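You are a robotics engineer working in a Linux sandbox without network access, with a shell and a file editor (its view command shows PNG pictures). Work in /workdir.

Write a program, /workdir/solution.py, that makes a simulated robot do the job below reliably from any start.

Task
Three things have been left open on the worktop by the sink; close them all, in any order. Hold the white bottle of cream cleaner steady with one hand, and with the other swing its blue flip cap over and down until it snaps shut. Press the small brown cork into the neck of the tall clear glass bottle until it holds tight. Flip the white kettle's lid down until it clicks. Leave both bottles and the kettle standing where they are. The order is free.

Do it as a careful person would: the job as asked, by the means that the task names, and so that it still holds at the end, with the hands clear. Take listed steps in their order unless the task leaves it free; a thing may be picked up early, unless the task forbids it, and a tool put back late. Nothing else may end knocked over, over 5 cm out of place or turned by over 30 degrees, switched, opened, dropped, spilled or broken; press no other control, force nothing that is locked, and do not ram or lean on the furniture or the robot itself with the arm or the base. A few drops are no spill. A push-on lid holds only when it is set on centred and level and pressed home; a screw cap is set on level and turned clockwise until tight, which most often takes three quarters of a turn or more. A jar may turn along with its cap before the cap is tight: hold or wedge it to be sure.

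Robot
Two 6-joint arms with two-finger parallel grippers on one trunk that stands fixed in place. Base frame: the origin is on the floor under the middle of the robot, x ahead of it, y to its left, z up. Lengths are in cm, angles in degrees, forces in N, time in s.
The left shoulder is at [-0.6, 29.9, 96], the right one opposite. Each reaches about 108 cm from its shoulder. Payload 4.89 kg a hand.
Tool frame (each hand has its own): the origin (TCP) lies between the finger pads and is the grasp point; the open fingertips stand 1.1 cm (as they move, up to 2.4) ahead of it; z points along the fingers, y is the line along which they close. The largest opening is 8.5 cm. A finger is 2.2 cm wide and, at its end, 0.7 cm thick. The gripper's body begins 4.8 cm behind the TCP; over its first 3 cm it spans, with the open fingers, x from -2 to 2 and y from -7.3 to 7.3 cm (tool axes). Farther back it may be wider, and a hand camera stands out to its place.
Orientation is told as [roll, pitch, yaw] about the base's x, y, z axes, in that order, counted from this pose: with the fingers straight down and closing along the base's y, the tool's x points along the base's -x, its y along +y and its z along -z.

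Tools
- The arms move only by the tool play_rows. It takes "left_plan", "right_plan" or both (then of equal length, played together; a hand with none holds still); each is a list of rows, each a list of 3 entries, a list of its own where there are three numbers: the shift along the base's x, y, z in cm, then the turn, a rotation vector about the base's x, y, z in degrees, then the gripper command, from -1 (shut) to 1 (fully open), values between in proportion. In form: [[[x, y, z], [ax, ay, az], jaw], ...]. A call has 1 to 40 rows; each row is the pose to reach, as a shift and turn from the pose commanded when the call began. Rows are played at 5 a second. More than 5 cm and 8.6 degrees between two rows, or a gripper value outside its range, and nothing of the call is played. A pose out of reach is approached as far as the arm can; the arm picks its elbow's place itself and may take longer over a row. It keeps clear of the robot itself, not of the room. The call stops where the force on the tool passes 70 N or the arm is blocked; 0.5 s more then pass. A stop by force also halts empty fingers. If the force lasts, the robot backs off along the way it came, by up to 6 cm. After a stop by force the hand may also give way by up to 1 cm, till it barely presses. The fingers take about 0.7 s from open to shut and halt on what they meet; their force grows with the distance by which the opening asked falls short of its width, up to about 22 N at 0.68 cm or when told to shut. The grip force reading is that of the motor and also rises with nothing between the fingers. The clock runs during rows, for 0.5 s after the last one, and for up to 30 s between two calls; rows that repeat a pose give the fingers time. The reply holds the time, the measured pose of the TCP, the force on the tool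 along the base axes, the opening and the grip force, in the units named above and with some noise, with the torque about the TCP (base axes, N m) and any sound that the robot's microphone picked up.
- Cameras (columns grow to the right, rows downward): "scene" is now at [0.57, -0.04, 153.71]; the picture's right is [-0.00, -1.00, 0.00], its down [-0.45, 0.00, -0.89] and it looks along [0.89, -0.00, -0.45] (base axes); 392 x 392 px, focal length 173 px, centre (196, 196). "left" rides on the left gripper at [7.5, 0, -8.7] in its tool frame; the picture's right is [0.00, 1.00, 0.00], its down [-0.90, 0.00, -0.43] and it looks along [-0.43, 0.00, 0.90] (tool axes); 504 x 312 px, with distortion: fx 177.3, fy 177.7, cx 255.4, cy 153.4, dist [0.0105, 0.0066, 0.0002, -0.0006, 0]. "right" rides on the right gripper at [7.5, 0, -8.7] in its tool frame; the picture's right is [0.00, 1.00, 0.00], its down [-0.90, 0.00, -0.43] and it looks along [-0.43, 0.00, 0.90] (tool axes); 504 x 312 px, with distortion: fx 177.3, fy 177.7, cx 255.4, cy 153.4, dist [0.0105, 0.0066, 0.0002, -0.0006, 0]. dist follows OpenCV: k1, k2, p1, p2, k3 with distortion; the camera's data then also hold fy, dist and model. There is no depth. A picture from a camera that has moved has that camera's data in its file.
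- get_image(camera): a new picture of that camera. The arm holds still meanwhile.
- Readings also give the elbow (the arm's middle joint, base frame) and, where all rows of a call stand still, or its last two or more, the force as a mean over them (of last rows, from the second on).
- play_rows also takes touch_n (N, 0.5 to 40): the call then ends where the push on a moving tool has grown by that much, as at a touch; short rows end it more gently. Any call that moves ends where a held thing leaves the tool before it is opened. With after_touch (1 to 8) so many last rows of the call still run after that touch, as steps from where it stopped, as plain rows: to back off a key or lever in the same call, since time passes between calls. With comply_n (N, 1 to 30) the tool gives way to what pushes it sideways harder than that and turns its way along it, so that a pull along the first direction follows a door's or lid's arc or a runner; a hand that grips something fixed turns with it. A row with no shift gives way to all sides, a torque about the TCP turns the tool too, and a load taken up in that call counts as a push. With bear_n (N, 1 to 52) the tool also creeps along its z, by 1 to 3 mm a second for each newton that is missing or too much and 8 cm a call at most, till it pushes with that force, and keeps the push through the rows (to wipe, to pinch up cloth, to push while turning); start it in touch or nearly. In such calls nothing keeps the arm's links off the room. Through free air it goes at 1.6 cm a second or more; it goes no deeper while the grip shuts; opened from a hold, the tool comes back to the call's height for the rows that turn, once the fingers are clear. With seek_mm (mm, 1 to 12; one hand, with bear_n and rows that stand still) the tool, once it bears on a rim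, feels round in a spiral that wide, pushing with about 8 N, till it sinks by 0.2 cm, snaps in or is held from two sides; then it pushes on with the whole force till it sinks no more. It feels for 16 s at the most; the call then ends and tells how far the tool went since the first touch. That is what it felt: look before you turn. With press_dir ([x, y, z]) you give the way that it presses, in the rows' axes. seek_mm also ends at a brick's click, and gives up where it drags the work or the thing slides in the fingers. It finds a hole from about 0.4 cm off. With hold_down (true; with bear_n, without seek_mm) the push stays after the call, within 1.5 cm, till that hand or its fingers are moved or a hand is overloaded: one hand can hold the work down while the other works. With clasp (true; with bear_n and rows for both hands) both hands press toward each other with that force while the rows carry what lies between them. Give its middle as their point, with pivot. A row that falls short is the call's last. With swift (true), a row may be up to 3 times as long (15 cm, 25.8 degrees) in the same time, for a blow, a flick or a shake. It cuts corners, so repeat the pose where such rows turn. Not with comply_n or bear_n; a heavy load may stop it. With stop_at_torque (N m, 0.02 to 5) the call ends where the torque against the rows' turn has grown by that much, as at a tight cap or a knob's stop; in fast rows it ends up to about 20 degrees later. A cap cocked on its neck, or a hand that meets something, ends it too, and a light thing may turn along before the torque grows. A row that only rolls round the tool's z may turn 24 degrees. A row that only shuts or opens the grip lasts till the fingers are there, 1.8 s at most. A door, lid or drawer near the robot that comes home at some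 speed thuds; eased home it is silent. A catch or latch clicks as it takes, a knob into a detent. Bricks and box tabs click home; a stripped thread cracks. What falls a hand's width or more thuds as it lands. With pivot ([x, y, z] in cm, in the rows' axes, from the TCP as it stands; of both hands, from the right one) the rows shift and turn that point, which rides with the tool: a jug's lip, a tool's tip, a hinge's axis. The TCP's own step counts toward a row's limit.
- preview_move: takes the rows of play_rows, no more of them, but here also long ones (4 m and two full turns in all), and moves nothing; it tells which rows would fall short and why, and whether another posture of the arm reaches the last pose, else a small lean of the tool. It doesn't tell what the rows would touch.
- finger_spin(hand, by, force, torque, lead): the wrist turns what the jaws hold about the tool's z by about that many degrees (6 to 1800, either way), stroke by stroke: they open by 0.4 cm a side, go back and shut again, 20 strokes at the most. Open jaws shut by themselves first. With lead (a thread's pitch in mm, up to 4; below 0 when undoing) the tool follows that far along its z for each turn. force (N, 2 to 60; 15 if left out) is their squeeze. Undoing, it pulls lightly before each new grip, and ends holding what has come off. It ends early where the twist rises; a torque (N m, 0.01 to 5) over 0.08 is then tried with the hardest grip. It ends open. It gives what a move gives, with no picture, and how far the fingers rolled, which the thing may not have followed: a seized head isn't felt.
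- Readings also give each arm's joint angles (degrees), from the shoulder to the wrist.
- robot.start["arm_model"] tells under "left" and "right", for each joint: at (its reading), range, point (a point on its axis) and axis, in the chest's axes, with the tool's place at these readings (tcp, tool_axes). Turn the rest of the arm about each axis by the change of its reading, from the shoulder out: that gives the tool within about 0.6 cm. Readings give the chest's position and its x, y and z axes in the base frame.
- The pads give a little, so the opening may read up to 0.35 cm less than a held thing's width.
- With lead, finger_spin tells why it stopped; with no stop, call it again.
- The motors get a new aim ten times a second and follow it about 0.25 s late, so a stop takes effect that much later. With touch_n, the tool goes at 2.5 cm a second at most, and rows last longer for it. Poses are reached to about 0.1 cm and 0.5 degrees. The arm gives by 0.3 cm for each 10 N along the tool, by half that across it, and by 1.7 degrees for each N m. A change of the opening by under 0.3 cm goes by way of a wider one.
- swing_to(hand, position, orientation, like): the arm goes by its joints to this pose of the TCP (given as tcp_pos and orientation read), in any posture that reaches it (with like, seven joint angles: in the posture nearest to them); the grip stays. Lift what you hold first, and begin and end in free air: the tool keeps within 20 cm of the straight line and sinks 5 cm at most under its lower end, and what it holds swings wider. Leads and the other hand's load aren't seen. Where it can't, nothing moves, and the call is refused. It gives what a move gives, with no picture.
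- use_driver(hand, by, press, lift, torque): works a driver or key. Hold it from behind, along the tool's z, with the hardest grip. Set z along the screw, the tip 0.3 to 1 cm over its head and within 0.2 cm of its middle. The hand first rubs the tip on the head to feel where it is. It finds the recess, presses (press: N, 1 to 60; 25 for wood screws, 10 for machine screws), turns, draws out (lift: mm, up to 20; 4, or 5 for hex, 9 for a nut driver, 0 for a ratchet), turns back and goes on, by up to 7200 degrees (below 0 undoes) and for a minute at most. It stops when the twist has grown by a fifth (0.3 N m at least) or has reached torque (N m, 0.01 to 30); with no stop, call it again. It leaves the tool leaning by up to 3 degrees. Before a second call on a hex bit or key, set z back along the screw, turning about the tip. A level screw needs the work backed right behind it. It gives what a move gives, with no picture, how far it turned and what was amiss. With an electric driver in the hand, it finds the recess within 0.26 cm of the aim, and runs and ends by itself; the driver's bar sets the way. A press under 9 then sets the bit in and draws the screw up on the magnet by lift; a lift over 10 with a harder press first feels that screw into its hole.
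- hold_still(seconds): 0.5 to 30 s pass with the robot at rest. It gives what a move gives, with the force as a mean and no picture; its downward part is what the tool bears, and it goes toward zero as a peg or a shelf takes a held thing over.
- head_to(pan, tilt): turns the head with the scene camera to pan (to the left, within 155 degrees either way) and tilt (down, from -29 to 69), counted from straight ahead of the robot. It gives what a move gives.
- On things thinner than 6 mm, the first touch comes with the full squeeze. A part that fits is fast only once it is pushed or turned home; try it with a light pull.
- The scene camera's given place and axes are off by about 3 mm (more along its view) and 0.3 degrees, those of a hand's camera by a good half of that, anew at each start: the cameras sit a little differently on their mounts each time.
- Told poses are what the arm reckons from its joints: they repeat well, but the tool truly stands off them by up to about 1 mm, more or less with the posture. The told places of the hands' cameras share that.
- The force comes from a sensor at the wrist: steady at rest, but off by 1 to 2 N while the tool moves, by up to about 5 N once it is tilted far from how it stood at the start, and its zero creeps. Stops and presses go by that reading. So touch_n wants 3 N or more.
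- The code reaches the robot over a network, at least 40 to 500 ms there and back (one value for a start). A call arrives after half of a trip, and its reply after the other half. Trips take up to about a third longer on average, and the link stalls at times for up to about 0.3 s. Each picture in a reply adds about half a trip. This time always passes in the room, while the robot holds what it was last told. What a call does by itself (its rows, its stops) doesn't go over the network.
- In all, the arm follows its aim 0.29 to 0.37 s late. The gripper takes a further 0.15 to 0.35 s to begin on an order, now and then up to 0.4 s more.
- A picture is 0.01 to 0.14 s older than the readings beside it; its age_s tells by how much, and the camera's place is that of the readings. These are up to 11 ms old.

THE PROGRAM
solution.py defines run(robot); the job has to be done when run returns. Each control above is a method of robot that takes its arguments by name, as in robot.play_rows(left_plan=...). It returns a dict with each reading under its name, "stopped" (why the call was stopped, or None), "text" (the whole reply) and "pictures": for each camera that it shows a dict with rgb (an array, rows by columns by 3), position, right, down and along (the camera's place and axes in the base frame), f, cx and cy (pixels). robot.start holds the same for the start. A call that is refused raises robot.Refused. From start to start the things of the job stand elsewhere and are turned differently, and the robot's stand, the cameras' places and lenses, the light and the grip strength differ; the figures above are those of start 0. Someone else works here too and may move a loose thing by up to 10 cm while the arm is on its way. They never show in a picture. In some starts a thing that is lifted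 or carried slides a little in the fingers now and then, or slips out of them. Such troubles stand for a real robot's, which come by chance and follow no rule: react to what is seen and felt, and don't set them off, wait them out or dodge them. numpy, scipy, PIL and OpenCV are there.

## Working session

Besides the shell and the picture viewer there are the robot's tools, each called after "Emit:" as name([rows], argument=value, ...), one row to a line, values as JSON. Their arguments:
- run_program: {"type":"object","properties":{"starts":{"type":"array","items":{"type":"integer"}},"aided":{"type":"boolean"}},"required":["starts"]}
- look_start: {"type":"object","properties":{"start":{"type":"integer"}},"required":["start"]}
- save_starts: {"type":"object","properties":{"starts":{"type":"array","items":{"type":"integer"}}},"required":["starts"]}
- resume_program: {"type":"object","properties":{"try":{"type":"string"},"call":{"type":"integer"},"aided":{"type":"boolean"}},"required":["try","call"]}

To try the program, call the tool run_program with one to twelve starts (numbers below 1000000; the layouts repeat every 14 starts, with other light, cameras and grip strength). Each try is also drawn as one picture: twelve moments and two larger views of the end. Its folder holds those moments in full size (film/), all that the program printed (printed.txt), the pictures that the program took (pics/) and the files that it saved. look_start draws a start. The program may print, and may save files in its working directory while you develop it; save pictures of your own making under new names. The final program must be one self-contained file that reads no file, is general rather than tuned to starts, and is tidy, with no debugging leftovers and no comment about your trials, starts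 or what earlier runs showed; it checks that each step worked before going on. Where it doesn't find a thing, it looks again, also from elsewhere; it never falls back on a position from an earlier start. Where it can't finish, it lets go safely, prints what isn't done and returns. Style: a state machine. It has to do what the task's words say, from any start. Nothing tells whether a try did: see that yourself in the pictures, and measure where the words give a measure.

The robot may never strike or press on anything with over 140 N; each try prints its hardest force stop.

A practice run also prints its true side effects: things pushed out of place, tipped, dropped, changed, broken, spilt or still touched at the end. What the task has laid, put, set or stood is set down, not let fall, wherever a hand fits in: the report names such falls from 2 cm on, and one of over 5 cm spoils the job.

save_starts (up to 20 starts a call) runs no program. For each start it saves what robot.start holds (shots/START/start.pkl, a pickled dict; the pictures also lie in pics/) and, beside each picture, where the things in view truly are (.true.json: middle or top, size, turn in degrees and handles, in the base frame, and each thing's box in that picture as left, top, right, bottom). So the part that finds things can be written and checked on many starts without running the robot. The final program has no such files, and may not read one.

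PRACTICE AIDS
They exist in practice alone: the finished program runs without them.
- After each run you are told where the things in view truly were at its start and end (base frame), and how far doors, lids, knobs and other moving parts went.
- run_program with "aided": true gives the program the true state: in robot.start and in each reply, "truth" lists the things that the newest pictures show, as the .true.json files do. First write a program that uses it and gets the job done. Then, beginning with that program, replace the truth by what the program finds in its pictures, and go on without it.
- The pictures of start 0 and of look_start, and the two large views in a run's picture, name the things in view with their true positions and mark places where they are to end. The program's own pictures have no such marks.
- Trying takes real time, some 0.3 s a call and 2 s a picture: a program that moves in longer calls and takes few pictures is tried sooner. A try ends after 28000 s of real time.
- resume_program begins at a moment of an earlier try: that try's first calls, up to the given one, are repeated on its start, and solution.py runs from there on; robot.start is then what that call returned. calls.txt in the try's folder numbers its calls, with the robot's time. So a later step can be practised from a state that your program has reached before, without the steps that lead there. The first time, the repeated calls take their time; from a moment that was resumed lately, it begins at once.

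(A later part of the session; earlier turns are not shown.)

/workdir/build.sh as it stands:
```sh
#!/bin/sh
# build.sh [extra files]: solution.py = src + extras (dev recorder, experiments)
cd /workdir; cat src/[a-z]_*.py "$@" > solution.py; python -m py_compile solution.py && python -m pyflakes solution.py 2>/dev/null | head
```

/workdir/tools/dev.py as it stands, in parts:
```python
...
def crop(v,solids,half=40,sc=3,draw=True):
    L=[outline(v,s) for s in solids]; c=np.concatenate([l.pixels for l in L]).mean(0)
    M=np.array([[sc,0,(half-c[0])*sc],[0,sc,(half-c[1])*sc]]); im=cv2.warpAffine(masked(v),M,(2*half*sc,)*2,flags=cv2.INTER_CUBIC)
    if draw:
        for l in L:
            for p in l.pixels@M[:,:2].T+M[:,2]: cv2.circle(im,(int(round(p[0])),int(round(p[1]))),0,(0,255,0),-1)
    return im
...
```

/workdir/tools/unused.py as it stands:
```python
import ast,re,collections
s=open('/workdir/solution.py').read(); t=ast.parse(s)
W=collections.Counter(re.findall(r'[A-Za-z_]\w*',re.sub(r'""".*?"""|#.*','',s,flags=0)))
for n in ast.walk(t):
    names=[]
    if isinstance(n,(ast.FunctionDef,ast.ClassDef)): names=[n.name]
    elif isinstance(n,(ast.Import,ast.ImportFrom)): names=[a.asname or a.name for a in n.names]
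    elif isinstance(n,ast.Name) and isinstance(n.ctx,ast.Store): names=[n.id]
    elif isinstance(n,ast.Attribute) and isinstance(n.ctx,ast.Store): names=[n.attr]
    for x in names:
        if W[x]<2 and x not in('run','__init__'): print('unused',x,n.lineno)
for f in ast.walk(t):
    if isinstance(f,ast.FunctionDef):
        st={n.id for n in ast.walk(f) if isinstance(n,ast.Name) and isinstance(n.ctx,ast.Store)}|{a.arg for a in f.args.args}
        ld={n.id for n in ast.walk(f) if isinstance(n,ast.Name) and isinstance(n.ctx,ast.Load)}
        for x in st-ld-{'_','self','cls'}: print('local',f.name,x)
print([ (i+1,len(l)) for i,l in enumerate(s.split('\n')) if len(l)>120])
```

```bash
cd /workdir && grep -n -A200 "sight_cork" runs/037_start141/log.txt | cut -c1-220 | head -150
```

```text
52:  91.8 sight_cork l n7  [52.91, 35.48, 132.88] err [-0.08  0.03  0.08] F [ 0.1 -0.5  0. ] gap 8.5 0.1  
53:look v10 left sight_cork
54-   refit Cork [ 57.22  34.63   0.   -90.  ] 0.84 d0.31
55-   refit Cleaner [53.73 23.29 60.    0.  ] 0.83 d0.15
56-  97.4 take_cork l n20  [56.73, 35.27, 131.93] err [ 0.04  0.05 -0.  ] F [-1.  -2.   0.4] gap 4.97 0.0  
57- 101.0 take_cork l n15  [56.66, 35.22, 99.31] err [-0.03  0.    0.06] F [-1.  -1.6  0.6] gap 4.97 0.0  
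58-look v11 left take_cork
59-   refit Cork [ 57.22  35.15   0.   -90.  ] 0.86 d0.52
60- 102.8 take_cork l n5  [56.66, 35.71, 94.32] err [-0.03 -0.03  0.07] F [-1.2 -1.7  0.6] gap 4.97 0.1  
61- 104.7 take_cork l n3  [56.69, 35.73, 94.28] err [-0.   -0.01  0.03] F [-0.99 -1.95  0.39] gap 2.27 28.2  
62- 108.1 lift_cork l n14  [56.74, 35.25, 131.94] err [0.05 0.03 0.01] F [-1.1 -1.8 -0.1] gap 2.27 27.7  
63-   plan the bottle's mouth l c0.1 az-64 t22 r180 [0.   0.   0.27]
64- 110.1 carry_cork l n6  [67.38, 16.85, 132.01] err [-0.07 -0.05  0.01] F [-0.7 -1.3  0. ] gap 2.27 27.6  
65- 111.1 carry_cork l n2  [67.44, 16.92, 131.77] err [-0.01  0.02  0.05] F [-0.6 -1.  -0.3] gap 2.27 27.8  
66-look v12 left find_mouth
67-   refit GlassBottle [69.07 14.02] 0.77 d0.45
68-   centred [69.15 13.87] 8.22 cam [ 69.09  13.59 142.68]
69- 112.1 find_mouth l n1  [67.53, 17.21, 131.78] err [0.02 0.02 0.06] F [-0.6 -1.4 -0.2] gap 2.27 28.5  
70-look v13 left find_mouth
71-   refit GlassBottle [69.25 13.67] 0.76 d0.22
72-   centred [69.12 13.87] 9.03 cam [ 69.17  13.92 142.68]
73- 113.3 aim_cork l n2  [68.8, 14.64, 131.06] err [0.02 0.06 0.01] F [-1.1 -1.5  0.1] gap 2.27 27.3  
74-look v14 left aim_cork
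75-   head_near [0.21 0.06 0.  ]
76- 114.3 aim_cork l n1  [68.57, 14.48, 131.05] err [0.01 0.   0.01] F [-0.6 -1.3  0.2] gap 2.27 27.3  
77- 115.1 aim_cork l n1  [68.57, 14.48, 131.05] err [-0.01 -0.05  0.01] F [-0.9 -1.1  0. ] gap 2.27 27.8  
78- 116.0 aim_cork l n1  [68.55, 14.58, 131.05] err [-0.04  0.    0.01] F [-1.1 -1.4  0. ] gap 2.27 28.1  
79- 117.0 seat_cork l n2  [68.55, 14.58, 131.05] err [-0.04  0.    0.01] F [-1.   -1.48 -0.01] gap 2.27 27.9  
80- 121.5 seat_cork l n20 {'touch_n': 3.0} [68.58, 14.61, 127.86] err [-0.01  0.03  0.62] F [-1.2 -1.4  0.6] gap 2.27 27.5  stopped in row 20 (left hand): the force on the tool changed by as much as was asked; the comman
81- 123.6 seat_cork l n7 {'bear_n': 14.0} [68.5, 14.65, 127.83] err [-0.08  0.04 -0.03] F [-0.17 -1.75 13.4 ] gap 2.27 27.8  
82- 124.8 test_cork l n3  [68.56, 14.64, 127.85] err [-0.02  0.03 -0.46] F [-1.37 -1.55  4.4 ] gap 2.27 27.9  
83- 126.0 test_cork l n3  [68.54, 14.64, 127.86] err [-0.02  0.   -0.14] F [-0.99 -1.76  2.56] gap 2.27 27.7  
84- 127.3 test_cork l n3  [68.55, 14.64, 127.97] err [-0.01  0.   -0.18] F [-0.65 -1.42 -0.03] gap 2.27 27.7  
85- 128.5 test_cork l n3  [68.56, 14.63, 128.06] err [ 0.01 -0.01 -0.06] F [-1.09 -1.52 -0.24] gap 2.27 27.9  
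86- 129.8 test_cork l n3  [68.54, 14.66, 128.17] err [-0.01  0.02 -0.1 ] F [-0.76 -1.67 -0.3 ] gap 2.27 27.8  
87- 131.0 test_cork l n3  [68.55, 14.64, 128.42] err [ 0.  0. -0.] F [-1.11 -1.75 -0.36] gap 2.27 27.9  
88- 132.2 test_cork l n3  [68.54, 14.66, 128.52] err [-0.01  0.02 -0.05] F [-1.11 -1.79 -0.1 ] gap 2.27 27.8  
89- 133.5 test_cork l n3  [68.54, 14.6, 130.99] err [-0.01 -0.04 -0.08] F [-1.2 -1.3 -0.1] gap 2.27 27.8  
90- 134.5 test_cork l n2  [67.55, 17.17, 131.71] err [ 0.03 -0.03 -0.01] F [-0.2 -0.9  0. ] gap 2.27 28.1  
91-look v15 left find_mouth
92-   refit GlassBottle [69.27 13.67] 0.75 d0.25
93-   centred [69.13 13.84] 9.13 cam [ 69.2   13.83 142.53]
94- 135.9 aim_cork l n2  [68.61, 14.47, 130.95] err [ 0.02 -0.04 -0.1 ] F [-0.8 -1.6 -0.4] gap 2.27 28.0  
95-look v16 left aim_cork
96-   head_near [0. 0. 0.]
97- 136.9 aim_cork l n1  [68.66, 14.49, 131.08] err [ 0.08 -0.06 -0.07] F [-1.2 -1.5 -0.3] gap 2.27 28.0  
98- 137.7 aim_cork l n1  [68.55, 14.48, 131.08] err [ 0.03 -0.09 -0.03] F [-1.1 -1.6 -0.1] gap 2.27 28.5  
99- 138.6 aim_cork l n1  [68.65, 14.56, 131.07] err [ 0.08 -0.03 -0.01] F [-1.  -1.5 -0.1] gap 2.27 27.7  
100- 139.6 seat_cork l n2  [68.65, 14.56, 131.07] err [ 0.08 -0.03 -0.01] F [-1.04 -1.54 -0.2 ] gap 2.27 27.9  
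101- 143.9 seat_cork l n20 {'touch_n': 3.0} [68.65, 14.57, 128.02] err [ 0.08 -0.02  0.74] F [-1.1 -1.2  0.8] gap 2.27 27.7  stopped in row 19 (left hand): the force on the tool changed by as much as was asked; the comma
102- 145.9 seat_cork l n7 {'bear_n': 17.8} [68.51, 14.62, 127.8] err [-0.14  0.05 -0.22] F [-0.49 -1.3  15.11] gap 2.27 27.7  
103- 147.2 test_cork l n3  [68.56, 14.61, 127.83] err [ 0.05 -0.01 -0.42] F [-1.39 -1.17  8.78] gap 2.27 28.0  
104- 148.4 test_cork l n3  [68.54, 14.61, 127.83] err [-0.02  0.   -0.15] F [-0.71 -1.86  5.95] gap 2.27 27.9  
105- 149.6 test_cork l n3  [68.6, 14.62, 127.84] err [ 0.06  0.01 -0.14] F [-1.45 -1.74  3.63] gap 2.27 28.2  
106- 150.9 test_cork l n3  [68.59, 14.63, 127.85] err [-0.01  0.01 -0.14] F [-1.09 -1.85  0.6 ] gap 2.27 27.8  
107- 152.1 test_cork l n3  [68.61, 14.61, 127.95] err [ 0.01 -0.01 -0.19] F [-0.79 -1.62  0.05] gap 2.27 28.0  
108- 153.3 test_cork l n3  [68.61, 14.57, 128.15] err [ 0.   -0.04  0.05] F [-0.92 -1.52 -0.13] gap 2.27 27.6  
109- 154.6 test_cork l n3  [68.61, 14.57, 128.26] err [ 0.   -0.04  0.01] F [-0.97 -1.64 -0.32] gap 2.27 27.8  
110- 155.8 test_cork l n3  [68.6, 14.61, 130.76] err [-0.01  0.    0.01] F [-1.1 -1.8 -0.6] gap 2.27 28.2  
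111- 157.0 test_cork l n2  [67.54, 17.15, 131.79] err [ 0.01 -0.02  0.07] F [-0.7 -1.2 -0.1] gap 2.27 27.3  
112-look v17 left find_mouth
113-   refit GlassBottle [69.03 13.99] 0.76 d0.18
114-   centred [69.09 13.84] 8.87 cam [ 69.2   13.8  142.66]
115- 158.2 aim_cork l n2  [68.6, 14.46, 131.02] err [ 0.04 -0.04 -0.03] F [-1.1 -1.4 -0.2] gap 2.27 28.3  
116-look v18 left aim_cork
117-   head_near [0.02 0.03 0.  ]
118- 159.1 aim_cork l n1  [68.37, 14.74, 131.15] err [-0.01 -0.11  0.07] F [-0.7 -1.7 -0.2] gap 2.27 28.2  
119- 159.9 aim_cork l n1  [68.45, 14.85, 131.04] err [ 0.02 -0.06  0.06] F [-0.7 -1.6 -0.1] gap 2.27 27.4  
120- 160.8 aim_cork l n1  [68.45, 14.85, 131.04] err [ 0.05 -0.01  0.05] F [-0.9 -1.7 -0.2] gap 2.27 28.4  
121- 161.8 seat_cork l n2  [68.45, 14.85, 131.04] err [ 0.05 -0.01  0.05] F [-0.81 -1.63 -0.23] gap 2.27 28.0  
122- 164.7 seat_cork l n20 {'touch_n': 3.0} [68.36, 14.84, 129.23] err [-0.04 -0.02  2.04] F [-1.1 -1.5  0.7] gap 2.27 27.8  stopped in row 12 (left hand): the force on the tool changed by as much as was asked; the comma
123- 165.8 seat_cork l n11 {'touch_n': 3.0} [68.33, 14.85, 129.23] err [-0.03  0.01  2.04] F [-0.8 -1.1  1. ] gap 2.27 28.4  stopped in row 3 (left hand): the force on the tool changed by as much as was asked; the comman
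124- 167.9 seat_cork l n7 {'bear_n': 15.8} [68.29, 14.84, 129.19] err [-0.04 -0.01 -0.04] F [-0.61 -1.04 14.45] gap 2.27 27.5  
125- 169.1 test_cork l n3  [68.35, 14.78, 129.2] err [ 0.02 -0.07 -0.48] F [-1.28 -1.44  6.46] gap 2.27 27.9  
126- 170.3 test_cork l n3  [68.34, 14.78, 129.2] err [-0.01  0.   -0.15] F [-0.83 -1.87  4.07] gap 2.27 27.8  
127- 171.6 test_cork l n3  [68.44, 14.77, 129.23] err [ 0.1  -0.01 -0.12] F [-1.36 -1.71  1.06] gap 2.27 27.9  
128- 172.8 test_cork l n3  [68.45, 14.78, 129.33] err [ 0.01  0.01 -0.05] F [-1.16 -1.44 -0.19] gap 2.27 27.7  
129- 174.1 test_cork l n3  [68.42, 14.77, 129.46] err [-0.02  0.   -0.07] F [-1.09 -1.6  -0.14] gap 2.27 27.9  
130- 175.3 test_cork l n3  [68.42, 14.78, 129.6] err [-0.02  0.01 -0.08] F [-1.04 -1.63 -0.21] gap 2.27 27.7  
131- 176.5 test_cork l n3  [68.43, 14.8, 129.79] err [-0.01  0.03 -0.04] F [-0.99 -1.47 -0.2 ] gap 2.27 28.1  
132- 177.8 test_cork l n3  [68.44, 14.78, 132.26] err [ 0.    0.01 -0.07] F [-0.7 -1.4 -0.1] gap 2.27 27.4  
133- 178.8 test_cork l n2  [67.37, 17.19, 131.68] err [-0.12  0.02 -0.04] F [-0.6 -1.4  0. ] gap 2.27 28.3  
134-look v19 left find_mouth
135-   refit GlassBottle [69.24 13.72] 0.76 d0.20
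136-   centred [69.12 13.88] 9.09 cam [ 69.04  13.86 142.58]
137- 180.0 aim_cork l n2  [68.57, 14.51, 130.99] err [-0.02 -0.02 -0.06] F [-1.1 -1.5 -0.2] gap 2.27 27.9  
138-look v20 left aim_cork
139-   head_near [0.02 0.01 0.  ]
140- 181.0 aim_cork l n1  [68.76, 14.21, 131.11] err [-0.01 -0.01 -0.  ] F [-1.1 -1.5  0. ] gap 2.27 27.4  
141- 181.8 aim_cork l n1  [68.78, 14.22, 130.99] err [ 0.01  0.   -0.06] F [-0.6 -1.5 -0.2] gap 2.27 28.3  
142- 182.6 aim_cork l n1  [68.66, 14.23, 131.05] err [-0.08  0.02 -0.06] F [-0.9 -1.3  0. ] gap 2.27 27.6  
143- 183.7 seat_cork l n2  [68.66, 14.23, 131.08] err [-0.08  0.02 -0.03] F [-0.94 -1.49 -0.12] gap 2.27 27.9  
144- 187.9 seat_cork l n20 {'touch_n': 3.0} [68.63, 14.24, 128.04] err [-0.11  0.03  0.73] F [-0.9 -1.4  0.1] gap 2.27 27.7  stopped in row 18 (left hand): the force on the tool changed by as much as was asked; the comma
145- 189.9 seat_cork l n7 {'bear_n': 15.9} [68.56, 14.3, 127.87] err [-0.07  0.06 -0.17] F [-1.46 -1.15 13.63] gap 2.27 27.3 snap 
146- 191.2 test_cork l n3  [68.59, 14.31, 127.88] err [ 0.03  0.01 -0.44] F [-1.67 -1.78  7.88] gap 2.27 27.8  
147- 192.4 test_cork l n3  [68.65, 14.23, 127.89] err [ 0.06 -0.08 -0.14] F [-1.42 -1.2   4.53] gap 2.27 27.9  
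148- 193.7 test_cork l n3  [68.63, 14.24, 127.89] err [-0.02  0.01 -0.15] F [-1.05 -1.26  2.59] gap 2.27 27.5  
149- 194.9 test_cork l n3  [68.66, 14.24, 127.89] err [ 0.03  0.   -0.15] F [-0.74 -1.35 -1.87] gap 2.27 27.8  
150- 196.1 test_cork l n3  [68.69, 14.23, 128.0] err [ 0.03 -0.01 -0.04] F [-0.93 -1.17 -3.92] gap 2.27 27.4  
151- 197.2 test_cork l n2  [68.68, 14.2, 127.91] err [ 0.02 -0.04  0.07] F [-0.9 -1.4 -0.6] gap 2.27 27.5  
152- 199.0 release_cork l n3  [68.68, 14.2, 127.91] err [ 0.02 -0.04  0.07] F [-0.76 -1.25 -0.11] gap 4.97 0.0  
153- 200.1 release_cork l n2  [68.69, 14.21, 130.92] err [ 0.03 -0.03  0.08] F [-1.1 -1.5 -0.2] gap 4.97 0.1  
154- 204.1 finish l n17  [34.0, 51.98, 140.64] err [ 0.   -0.02  0.14] F [ 0.1 -0.3 -0.2] gap 4.97 0.1  
```

```bash
cd /workdir && for r in runs/0{19,24,32,37}_start*; do s=${r##*start}; echo "$((s%14)) $s $(grep -m1 take_stock $r/log.txt | sed 's/.*Cork/Cork/') $(grep 'refit Cork' $r/log.txt | tail -1)"; done | sort -n | cut -c1-140
```

```text
0 112 Cork[ 56.8   34.66   0.   -90.  ] 0.68    refit Cork [ 56.8   35.06   0.   -90.  ] 0.57 d0.36
0 126 Cork[ 56.79  34.78   0.   -90.  ] 0.75    refit Cork [ 56.88  35.13   0.   -90.  ] 0.82 d0.46
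0 140 Cork[ 56.97  34.89   0.   -90.  ] 0.80    refit Cork [ 57.27  34.91   0.   -90.  ] 0.83 d0.35
1 113 Cork[ 56.8   34.91   0.   -90.  ] 0.50    refit Cork [ 57.12  34.94   0.   -90.  ] 0.64 d0.45
1 127 Cork[ 56.71  34.75   0.   -90.  ] 0.67    refit Cork [ 56.97  34.81   0.   -90.  ] 0.87 d0.44
1 141 Cork[ 57.44  34.83   0.   -90.  ] 0.63    refit Cork [ 57.22  35.15   0.   -90.  ] 0.86 d0.52
2 114 Cork[ 61.68  29.58   0.   -90.  ] 0.72    refit Cork [ 62.28  29.88   0.   -90.  ] 0.81 d0.65
2 128 Cork[ 62.06  29.93   0.   -90.  ] 0.80    refit Cork [ 61.97  30.08   0.   -90.  ] 0.85 d0.15
2 142 Cork[ 62.23  29.54   0.   -90.  ] 0.75    refit Cork [ 62.02  30.07   0.   -90.  ] 0.83 d0.38
3 115 Cork[ 56.87  34.66   0.   -90.  ] 0.81    refit Cork [ 56.91  34.96   0.   -90.  ] 0.86 d0.35
3 129 Cork[ 56.95  34.64   0.   -90.  ] 0.83    refit Cork [ 57.1   35.03   0.   -90.  ] 0.84 d0.45
3 143 Cork[ 56.64  34.54   0.   -90.  ] 0.82    refit Cork [ 57.27  34.97   0.   -90.  ] 0.84 d0.85
4 116 Cork[ 56.73  34.81   0.   -90.  ] 0.87    refit Cork [ 56.98  34.96   0.   -90.  ] 0.86 d0.22
4 130 Cork[ 56.87  34.56   0.   -90.  ] 0.81    refit Cork [ 57.19  34.88   0.   -90.  ] 0.82 d0.37
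4 144 Cork[ 56.77  34.87   0.   -90.  ] 0.68    refit Cork [ 56.84  34.79   0.   -90.  ] 0.85 d0.28
5 117 Cork[ 61.83  39.66   0.   -90.  ] 0.72    refit Cork [ 62.03  39.79   0.   -90.  ] 0.85 d0.43
5 131 Cork[ 61.91  39.89   0.   -90.  ] 0.80    refit Cork [ 62.02  40.     0.   -90.  ] 0.80 d0.20
5 145 Cork[ 61.89  39.93   0.   -90.  ] 0.78    refit Cork [ 62.17  39.94   0.   -90.  ] 0.80 d0.26
6 104 Cork[ 56.69  29.61   0.   -90.  ] 0.66    refit Cork [ 56.99  29.67   0.   -90.  ] 0.66 d0.32
6 118 Cork[ 56.74  29.87   0.   -90.  ] 0.82    refit Cork [ 57.09  29.81   0.   -90.  ] 0.86 d0.35
6 132 Cork[ 57.02  30.01   0.   -90.  ] 0.81    refit Cork [ 56.96  29.88   0.   -90.  ] 0.85 d0.15
6 146 Cork[ 56.89  29.95   0.   -90.  ] 0.82    refit Cork [ 57.02  30.04   0.   -90.  ] 0.86 d0.23
7 105 Cork[ 57.11  34.64   0.   -90.  ] 0.53 
7 119 Cork[ 56.71  34.85   0.   -90.  ] 0.69    refit Cork [ 57.03  34.7    0.   -90.  ] 0.78 d0.45
7 133 Cork[ 56.89  34.85   0.   -90.  ] 0.83    refit Cork [ 56.93  35.04   0.   -90.  ] 0.89 d0.30
7 147 Cork[ 56.71  34.75   0.   -90.  ] 0.83    refit Cork [ 57.14  34.99   0.   -90.  ] 0.86 d0.44
8 106 Cork[ 56.82  34.76   0.   -90.  ] 0.65    refit Cork [ 56.87  34.87   0.   -90.  ] 0.68 d0.13
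8 120 Cork[ 57.01  34.69   0.   -90.  ] 0.84    refit Cork [ 57.12  34.94   0.   -90.  ] 0.87 d0.36
8 134 Cork[ 56.87  34.66   0.   -90.  ] 0.87    refit Cork [ 56.87  34.86   0.   -90.  ] 0.85 d0.20
8 148 Cork[ 56.98  34.85   0.   -90.  ] 0.83    refit Cork [ 56.96  34.89   0.   -90.  ] 0.89 d0.15
9 107 Cork[ 61.62  39.53   0.   -90.  ] 0.55    refit Cork [ 61.98  39.87   0.   -90.  ] 0.63 d0.47
9 121 Cork[ 62.06  39.87   0.   -90.  ] 0.75    refit Cork [ 62.01  39.89   0.   -90.  ] 0.88 d0.39
9 135 Cork[ 62.    39.91   0.   -90.  ] 0.70    refit Cork [ 62.09  40.11   0.   -90.  ] 0.83 d0.43
9 149 Cork[ 61.85  39.73   0.   -90.  ] 0.76    refit Cork [ 62.13  40.18   0.   -90.  ] 0.88 d0.66
10 108 Cork[ 51.64  29.91   0.   -90.  ] 0.57    refit Cork [ 52.13  29.94   0.   -90.  ] 0.54 d0.50
10 122 Cork[ 51.71  29.79   0.   -90.  ] 0.81    refit Cork [ 52.22  29.77   0.   -90.  ] 0.86 d0.49
10 136 Cork[ 51.93  29.85   0.   -90.  ] 0.84    refit Cork [ 51.81  29.89   0.   -90.  ] 0.87 d0.11
11 109 Cork[ 56.8   34.96   0.   -90.  ] 0.51    refit Cork [ 56.95  34.87   0.   -90.  ] 0.68 d0.24
11 123 Cork[ 57.48  34.79   0.   -90.  ] 0.76    refit Cork [ 56.96  34.98   0.   -90.  ] 0.85 d0.43
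11 137 Cork[ 56.81  35.12   0.   -90.  ] 0.76    refit Cork [ 57.09  34.91   0.   -90.  ] 0.85 d0.27
12 110 Cork[ 56.72  34.64   0.   -90.  ] 0.61    refit Cork [ 57.19  34.76   0.   -90.  ] 0.71 d0.64
12 124 Cork[ 56.96  34.75   0.   -90.  ] 0.79    refit Cork [ 57.11  34.98   0.   -90.  ] 0.83 d0.25
12 138 Cork[ 56.79  34.56   0.   -90.  ] 0.84    refit Cork [ 57.07  34.84   0.   -90.  ] 0.87 d0.49
13 111 Cork[ 61.79  39.57   0.   -90.  ] 0.52    refit Cork [ 61.98  39.99   0.   -90.  ] 0.59 d0.28
13 125 Cork[ 61.98  39.56   0.   -90.  ] 0.82    refit Cork [ 62.26  39.9    0.   -90.  ] 0.85 d0.59
13 139 Cork[ 61.92  40.04   0.   -90.  ] 0.77    refit Cork [ 62.02  40.01   0.   -90.  ] 0.85 d0.08
```

View /workdir/runs/037_start141/film.png

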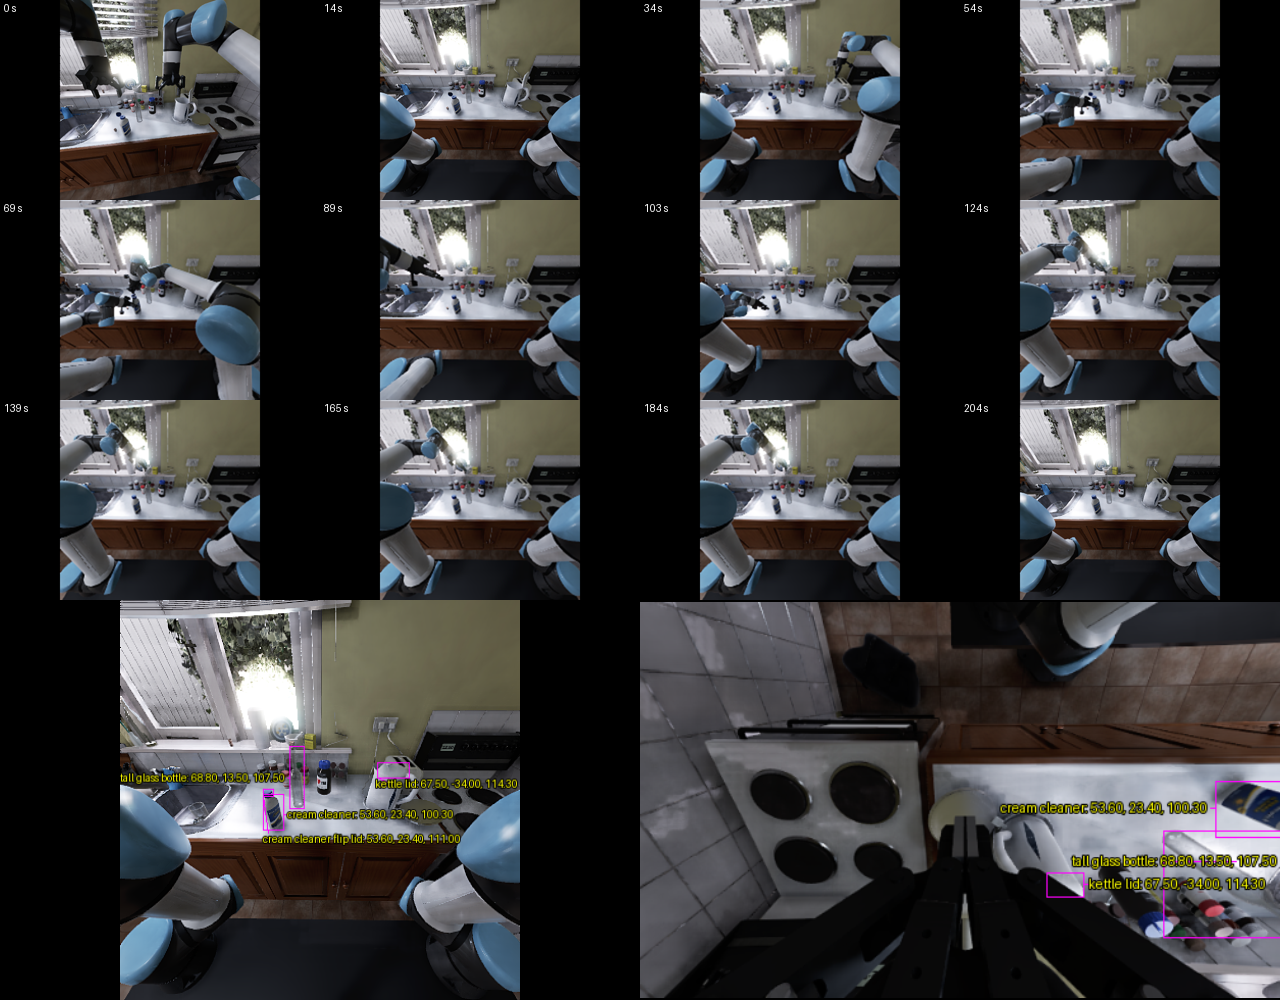

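```bash
cd /workdir && ls runs/037_start141/ runs/037_start141/film | head -60
```

```text
runs/037_start141/:
calls.txt
film
film.png
log.txt
pics
printed.txt
solution.py
v01_survey.pkl
v02_survey.pkl
v03_survey.pkl
v04_survey.pkl
v05_survey.pkl
v06_flip_lid.pkl
v07_check_lid.pkl
v08_hold_cleaner.pkl
v09_hold_cleaner.pkl
v10_sight_cork.pkl
v11_take_cork.pkl
v12_find_mouth.pkl
v13_find_mouth.pkl
v14_aim_cork.pkl
v15_find_mouth.pkl
v16_aim_cork.pkl
v17_find_mouth.pkl
v18_aim_cork.pkl
v19_find_mouth.pkl
v20_aim_cork.pkl

runs/037_start141/film:
00_0s.png
01_14s.png
02_34s.png
03_54s.png
04_69s.png
05_89s.png
06_103s.png
07_124s.png
08_139s.png
09_165s.png
10_184s.png
11_204s.png
```

```bash
cd /workdir && cat > tools/endzoom.py <<'E'
import sys,glob,re
from PIL import Image, ImageDraw
runs=sys.argv[1:]
W=Image.new('RGB',(4*400,((len(runs)+3)//4)*330))
for i,r in enumerate(runs):
    im=Image.open(sorted(glob.glob(r+'/film/*.png'))[-1]).convert('RGB'); k=im.width/392
    c=im.crop([int(k*v) for v in (70,115,230,247)]).resize((400,330),Image.LANCZOS)
    ImageDraw.Draw(c).text((4,316),r.split('/')[-1],fill=(0,255,0))
    W.paste(c,(i%4*400,i//4*330))
W.save('tmp/endzoom.png'); print(im.size)
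E
python tools/endzoom.py runs/037_start{139,141,146,147,148,140,142,144}
```

```text
(640, 400)
```

View /workdir/tmp/endzoom.png

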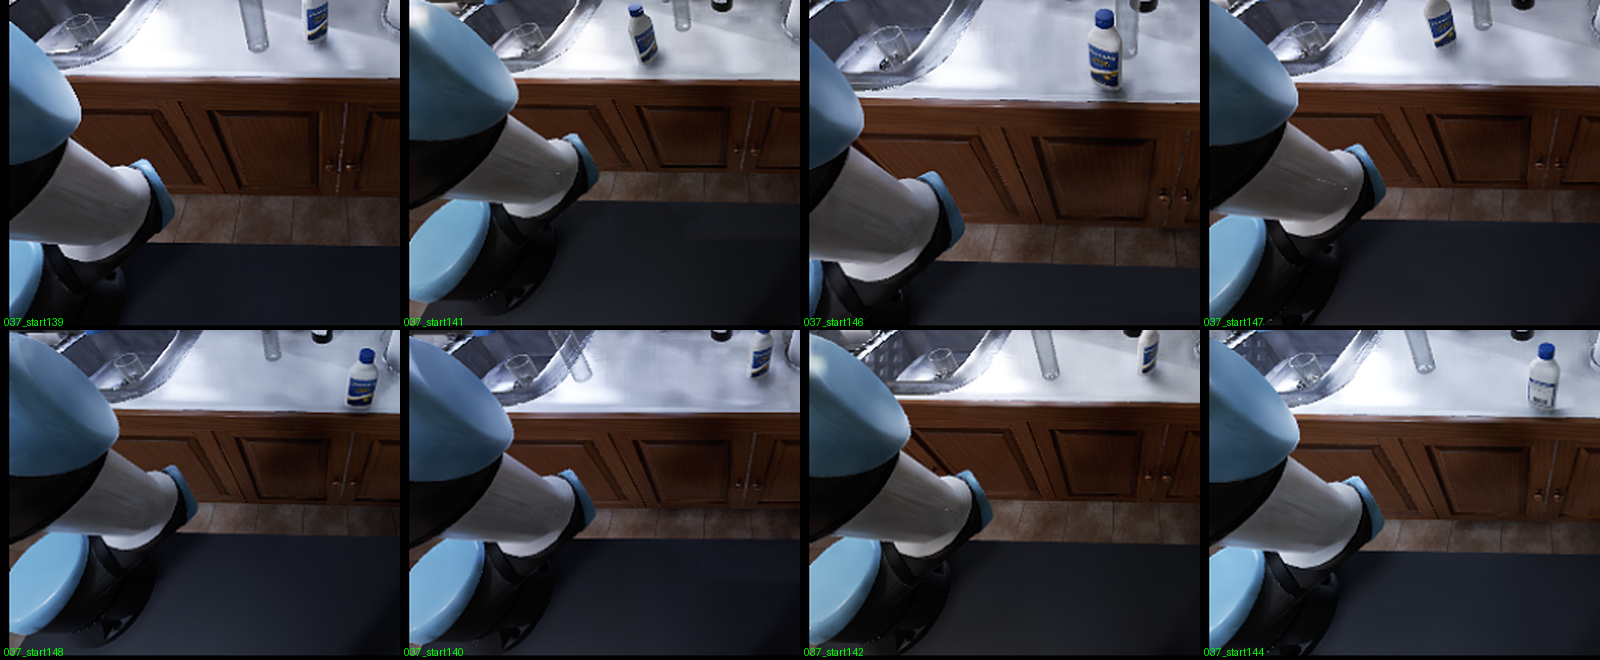

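```bash
cd /workdir && sed -i 's/c=im.crop(\[int(k\*v) for v in (70,115,230,247)\])/c=im.crop((200,110,360,242))/' tools/endzoom.py && python tools/endzoom.py runs/037_start{139,141,146,147,148,140,142,144}
```

```text
(640, 400)
```

View /workdir/tmp/endzoom.png

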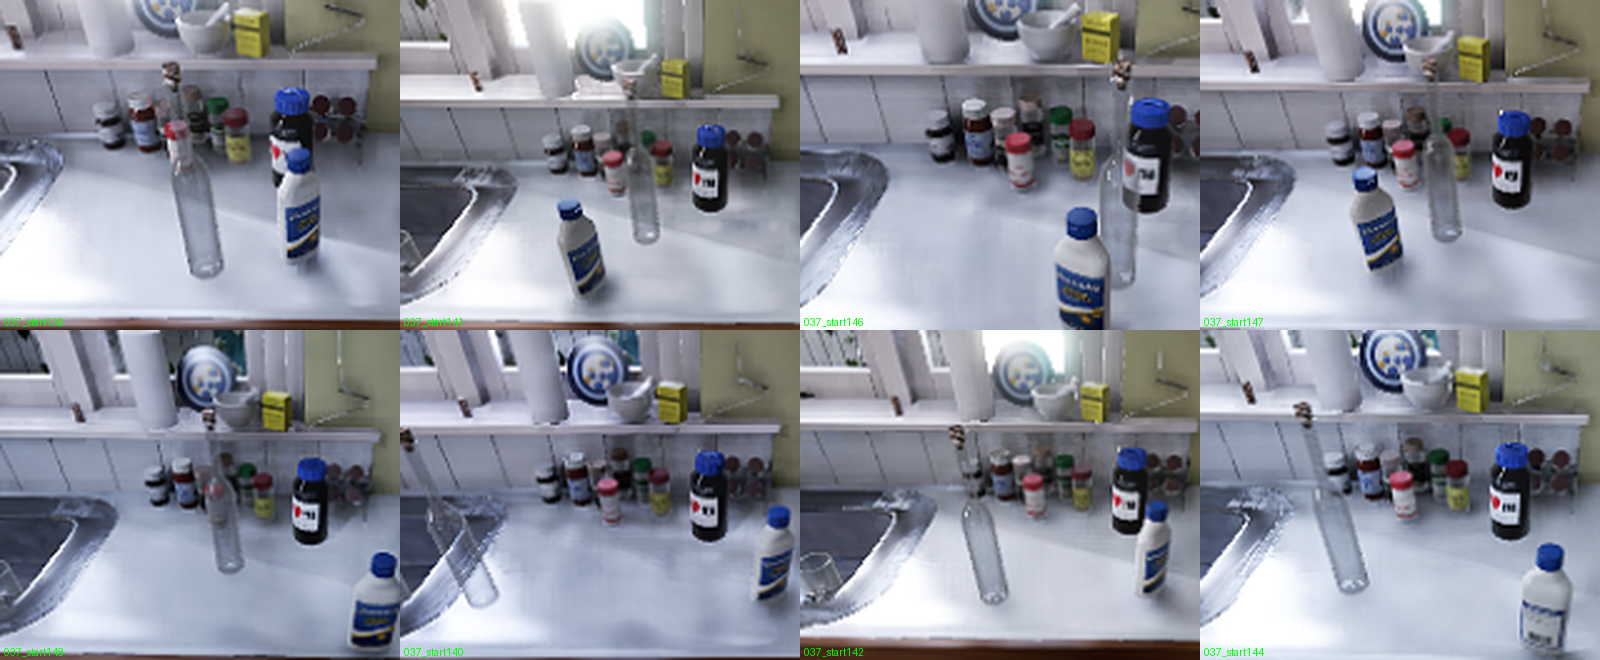

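```bash
cd /workdir && ./build.sh && python tools/unused.py; wc -l solution.py; md5sum solution.py; grep -nE "open\(|pickle|truth|import |print\(|start [0-9]|trial|run [0-9]|TODO|debug" solution.py; echo ---; grep -n "#" solution.py | grep -v -- "-----" | cut -c1-170; cp solution.py tmp/final_038.py
```

```text
local updated views
[]
1677 solution.py
ffbcf11422ab23b0f1d20a9307cbc988  solution.py
7:import heapq
8:from collections import namedtuple
9:from itertools import islice, permutations, product
11:import cv2
12:import numpy as np
13:from scipy import ndimage
14:from scipy.spatial.transform import Rotation
780:    def wide_open(self):
1276:                print(f"Setback in {state.__name__}: {setback}")
1283:                print("Not done:", message)
---
17:# Geometry
20:WORKTOP = 90.0                      # height of the worktop
21:SKYLINE = WORKTOP + 38.5            # nothing on the worktop is taller than this
96:# Models of the arms and of the room
101:FINGER_BALLS = 12                   # the first balls of an arm are its finger pads
256:# The robot: pictures, readings and checked moves
321:    STEP, TURN_STEP = 4.0, 7.5      # longest row in free air
333:    # Readings
366:    # Pictures
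379:    # Moves
478:# Matching shapes to pictures
481:Solid = namedtuple("Solid", "centres axis radii")       # the convex hull of parallel rings
635:# The things of the job
653:    DEPTH = 44.0                    # how far behind the worktop's front it is looked for
950:# Planning: for each step, the arm and the attitude that keep clearest of everything else
953:# descent leads from over the skyline to the first pose of the work
955:# point is the middle of the cork's head in the tool's frame
1003:    AMPLE, TIGHT, LEAST = 2.5, 0.5, -0.3    # clearances; the balls are a little fatter than the arm
1004:    CORK_GAP = 5.0                  # opening of the fingers round the cork
1005:    CORK_LIFT = 5.0                 # height over the cork at which the last look at it is taken
1006:    MOUTH_VIEW = 52.6               # height from which a hand's camera looks down the glass bottle
1237:# The job as a state machine: each state does one step, checks it and returns the next state
1244:    TRIES = 6                       # for each of the three things
1245:    SETBACKS = 24                   # in all
1246:    HOVER = 1.8                     # height of the cork's stem over the mouth while it is aimed
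1247:    # Each try at seating the cork: how far ahead of and beside the mouth the hand aims, and the force.
1248:    # The cork can pivot between the pads, so its stem is more often off along the hand than across it.
1259:        self.missed = {}            # where a close look has just failed to find a thing
1260:        self.doubted = set()        # neighbours that have called for a new survey during this step
1261:        self.entry = {side: self.body.rest(side) for side in SIDES}     # where each hand last went down
1262:        self.plan = None            # the plan that is being carried out
1263:        self.hold = None            # the plan of the hand that is at the cleaner's body
1264:        self.pick = None            # the plan by which the cork was taken, until it is put down again
1265:        self.carrying = False       # whether it is still in the fingers
1266:        self.grip = None            # how it was last seen to sit in them
1267:        self.seatings = []          # the tries at seating it that are left
1268:        self.idle_force = 0.0       # what the force sensor read before the cork met the bottle
1285:    # Steps that the states share
1370:    # States: finding out what there is to do
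1413:    # States: the kettle
1453:    # States: the cream cleaner
1506:    # States: the cork
1609:        for _ in range(2):          # a stop above the mouth may be no more than the sensor's noise
1654:    # States: after a setback, and the end
```

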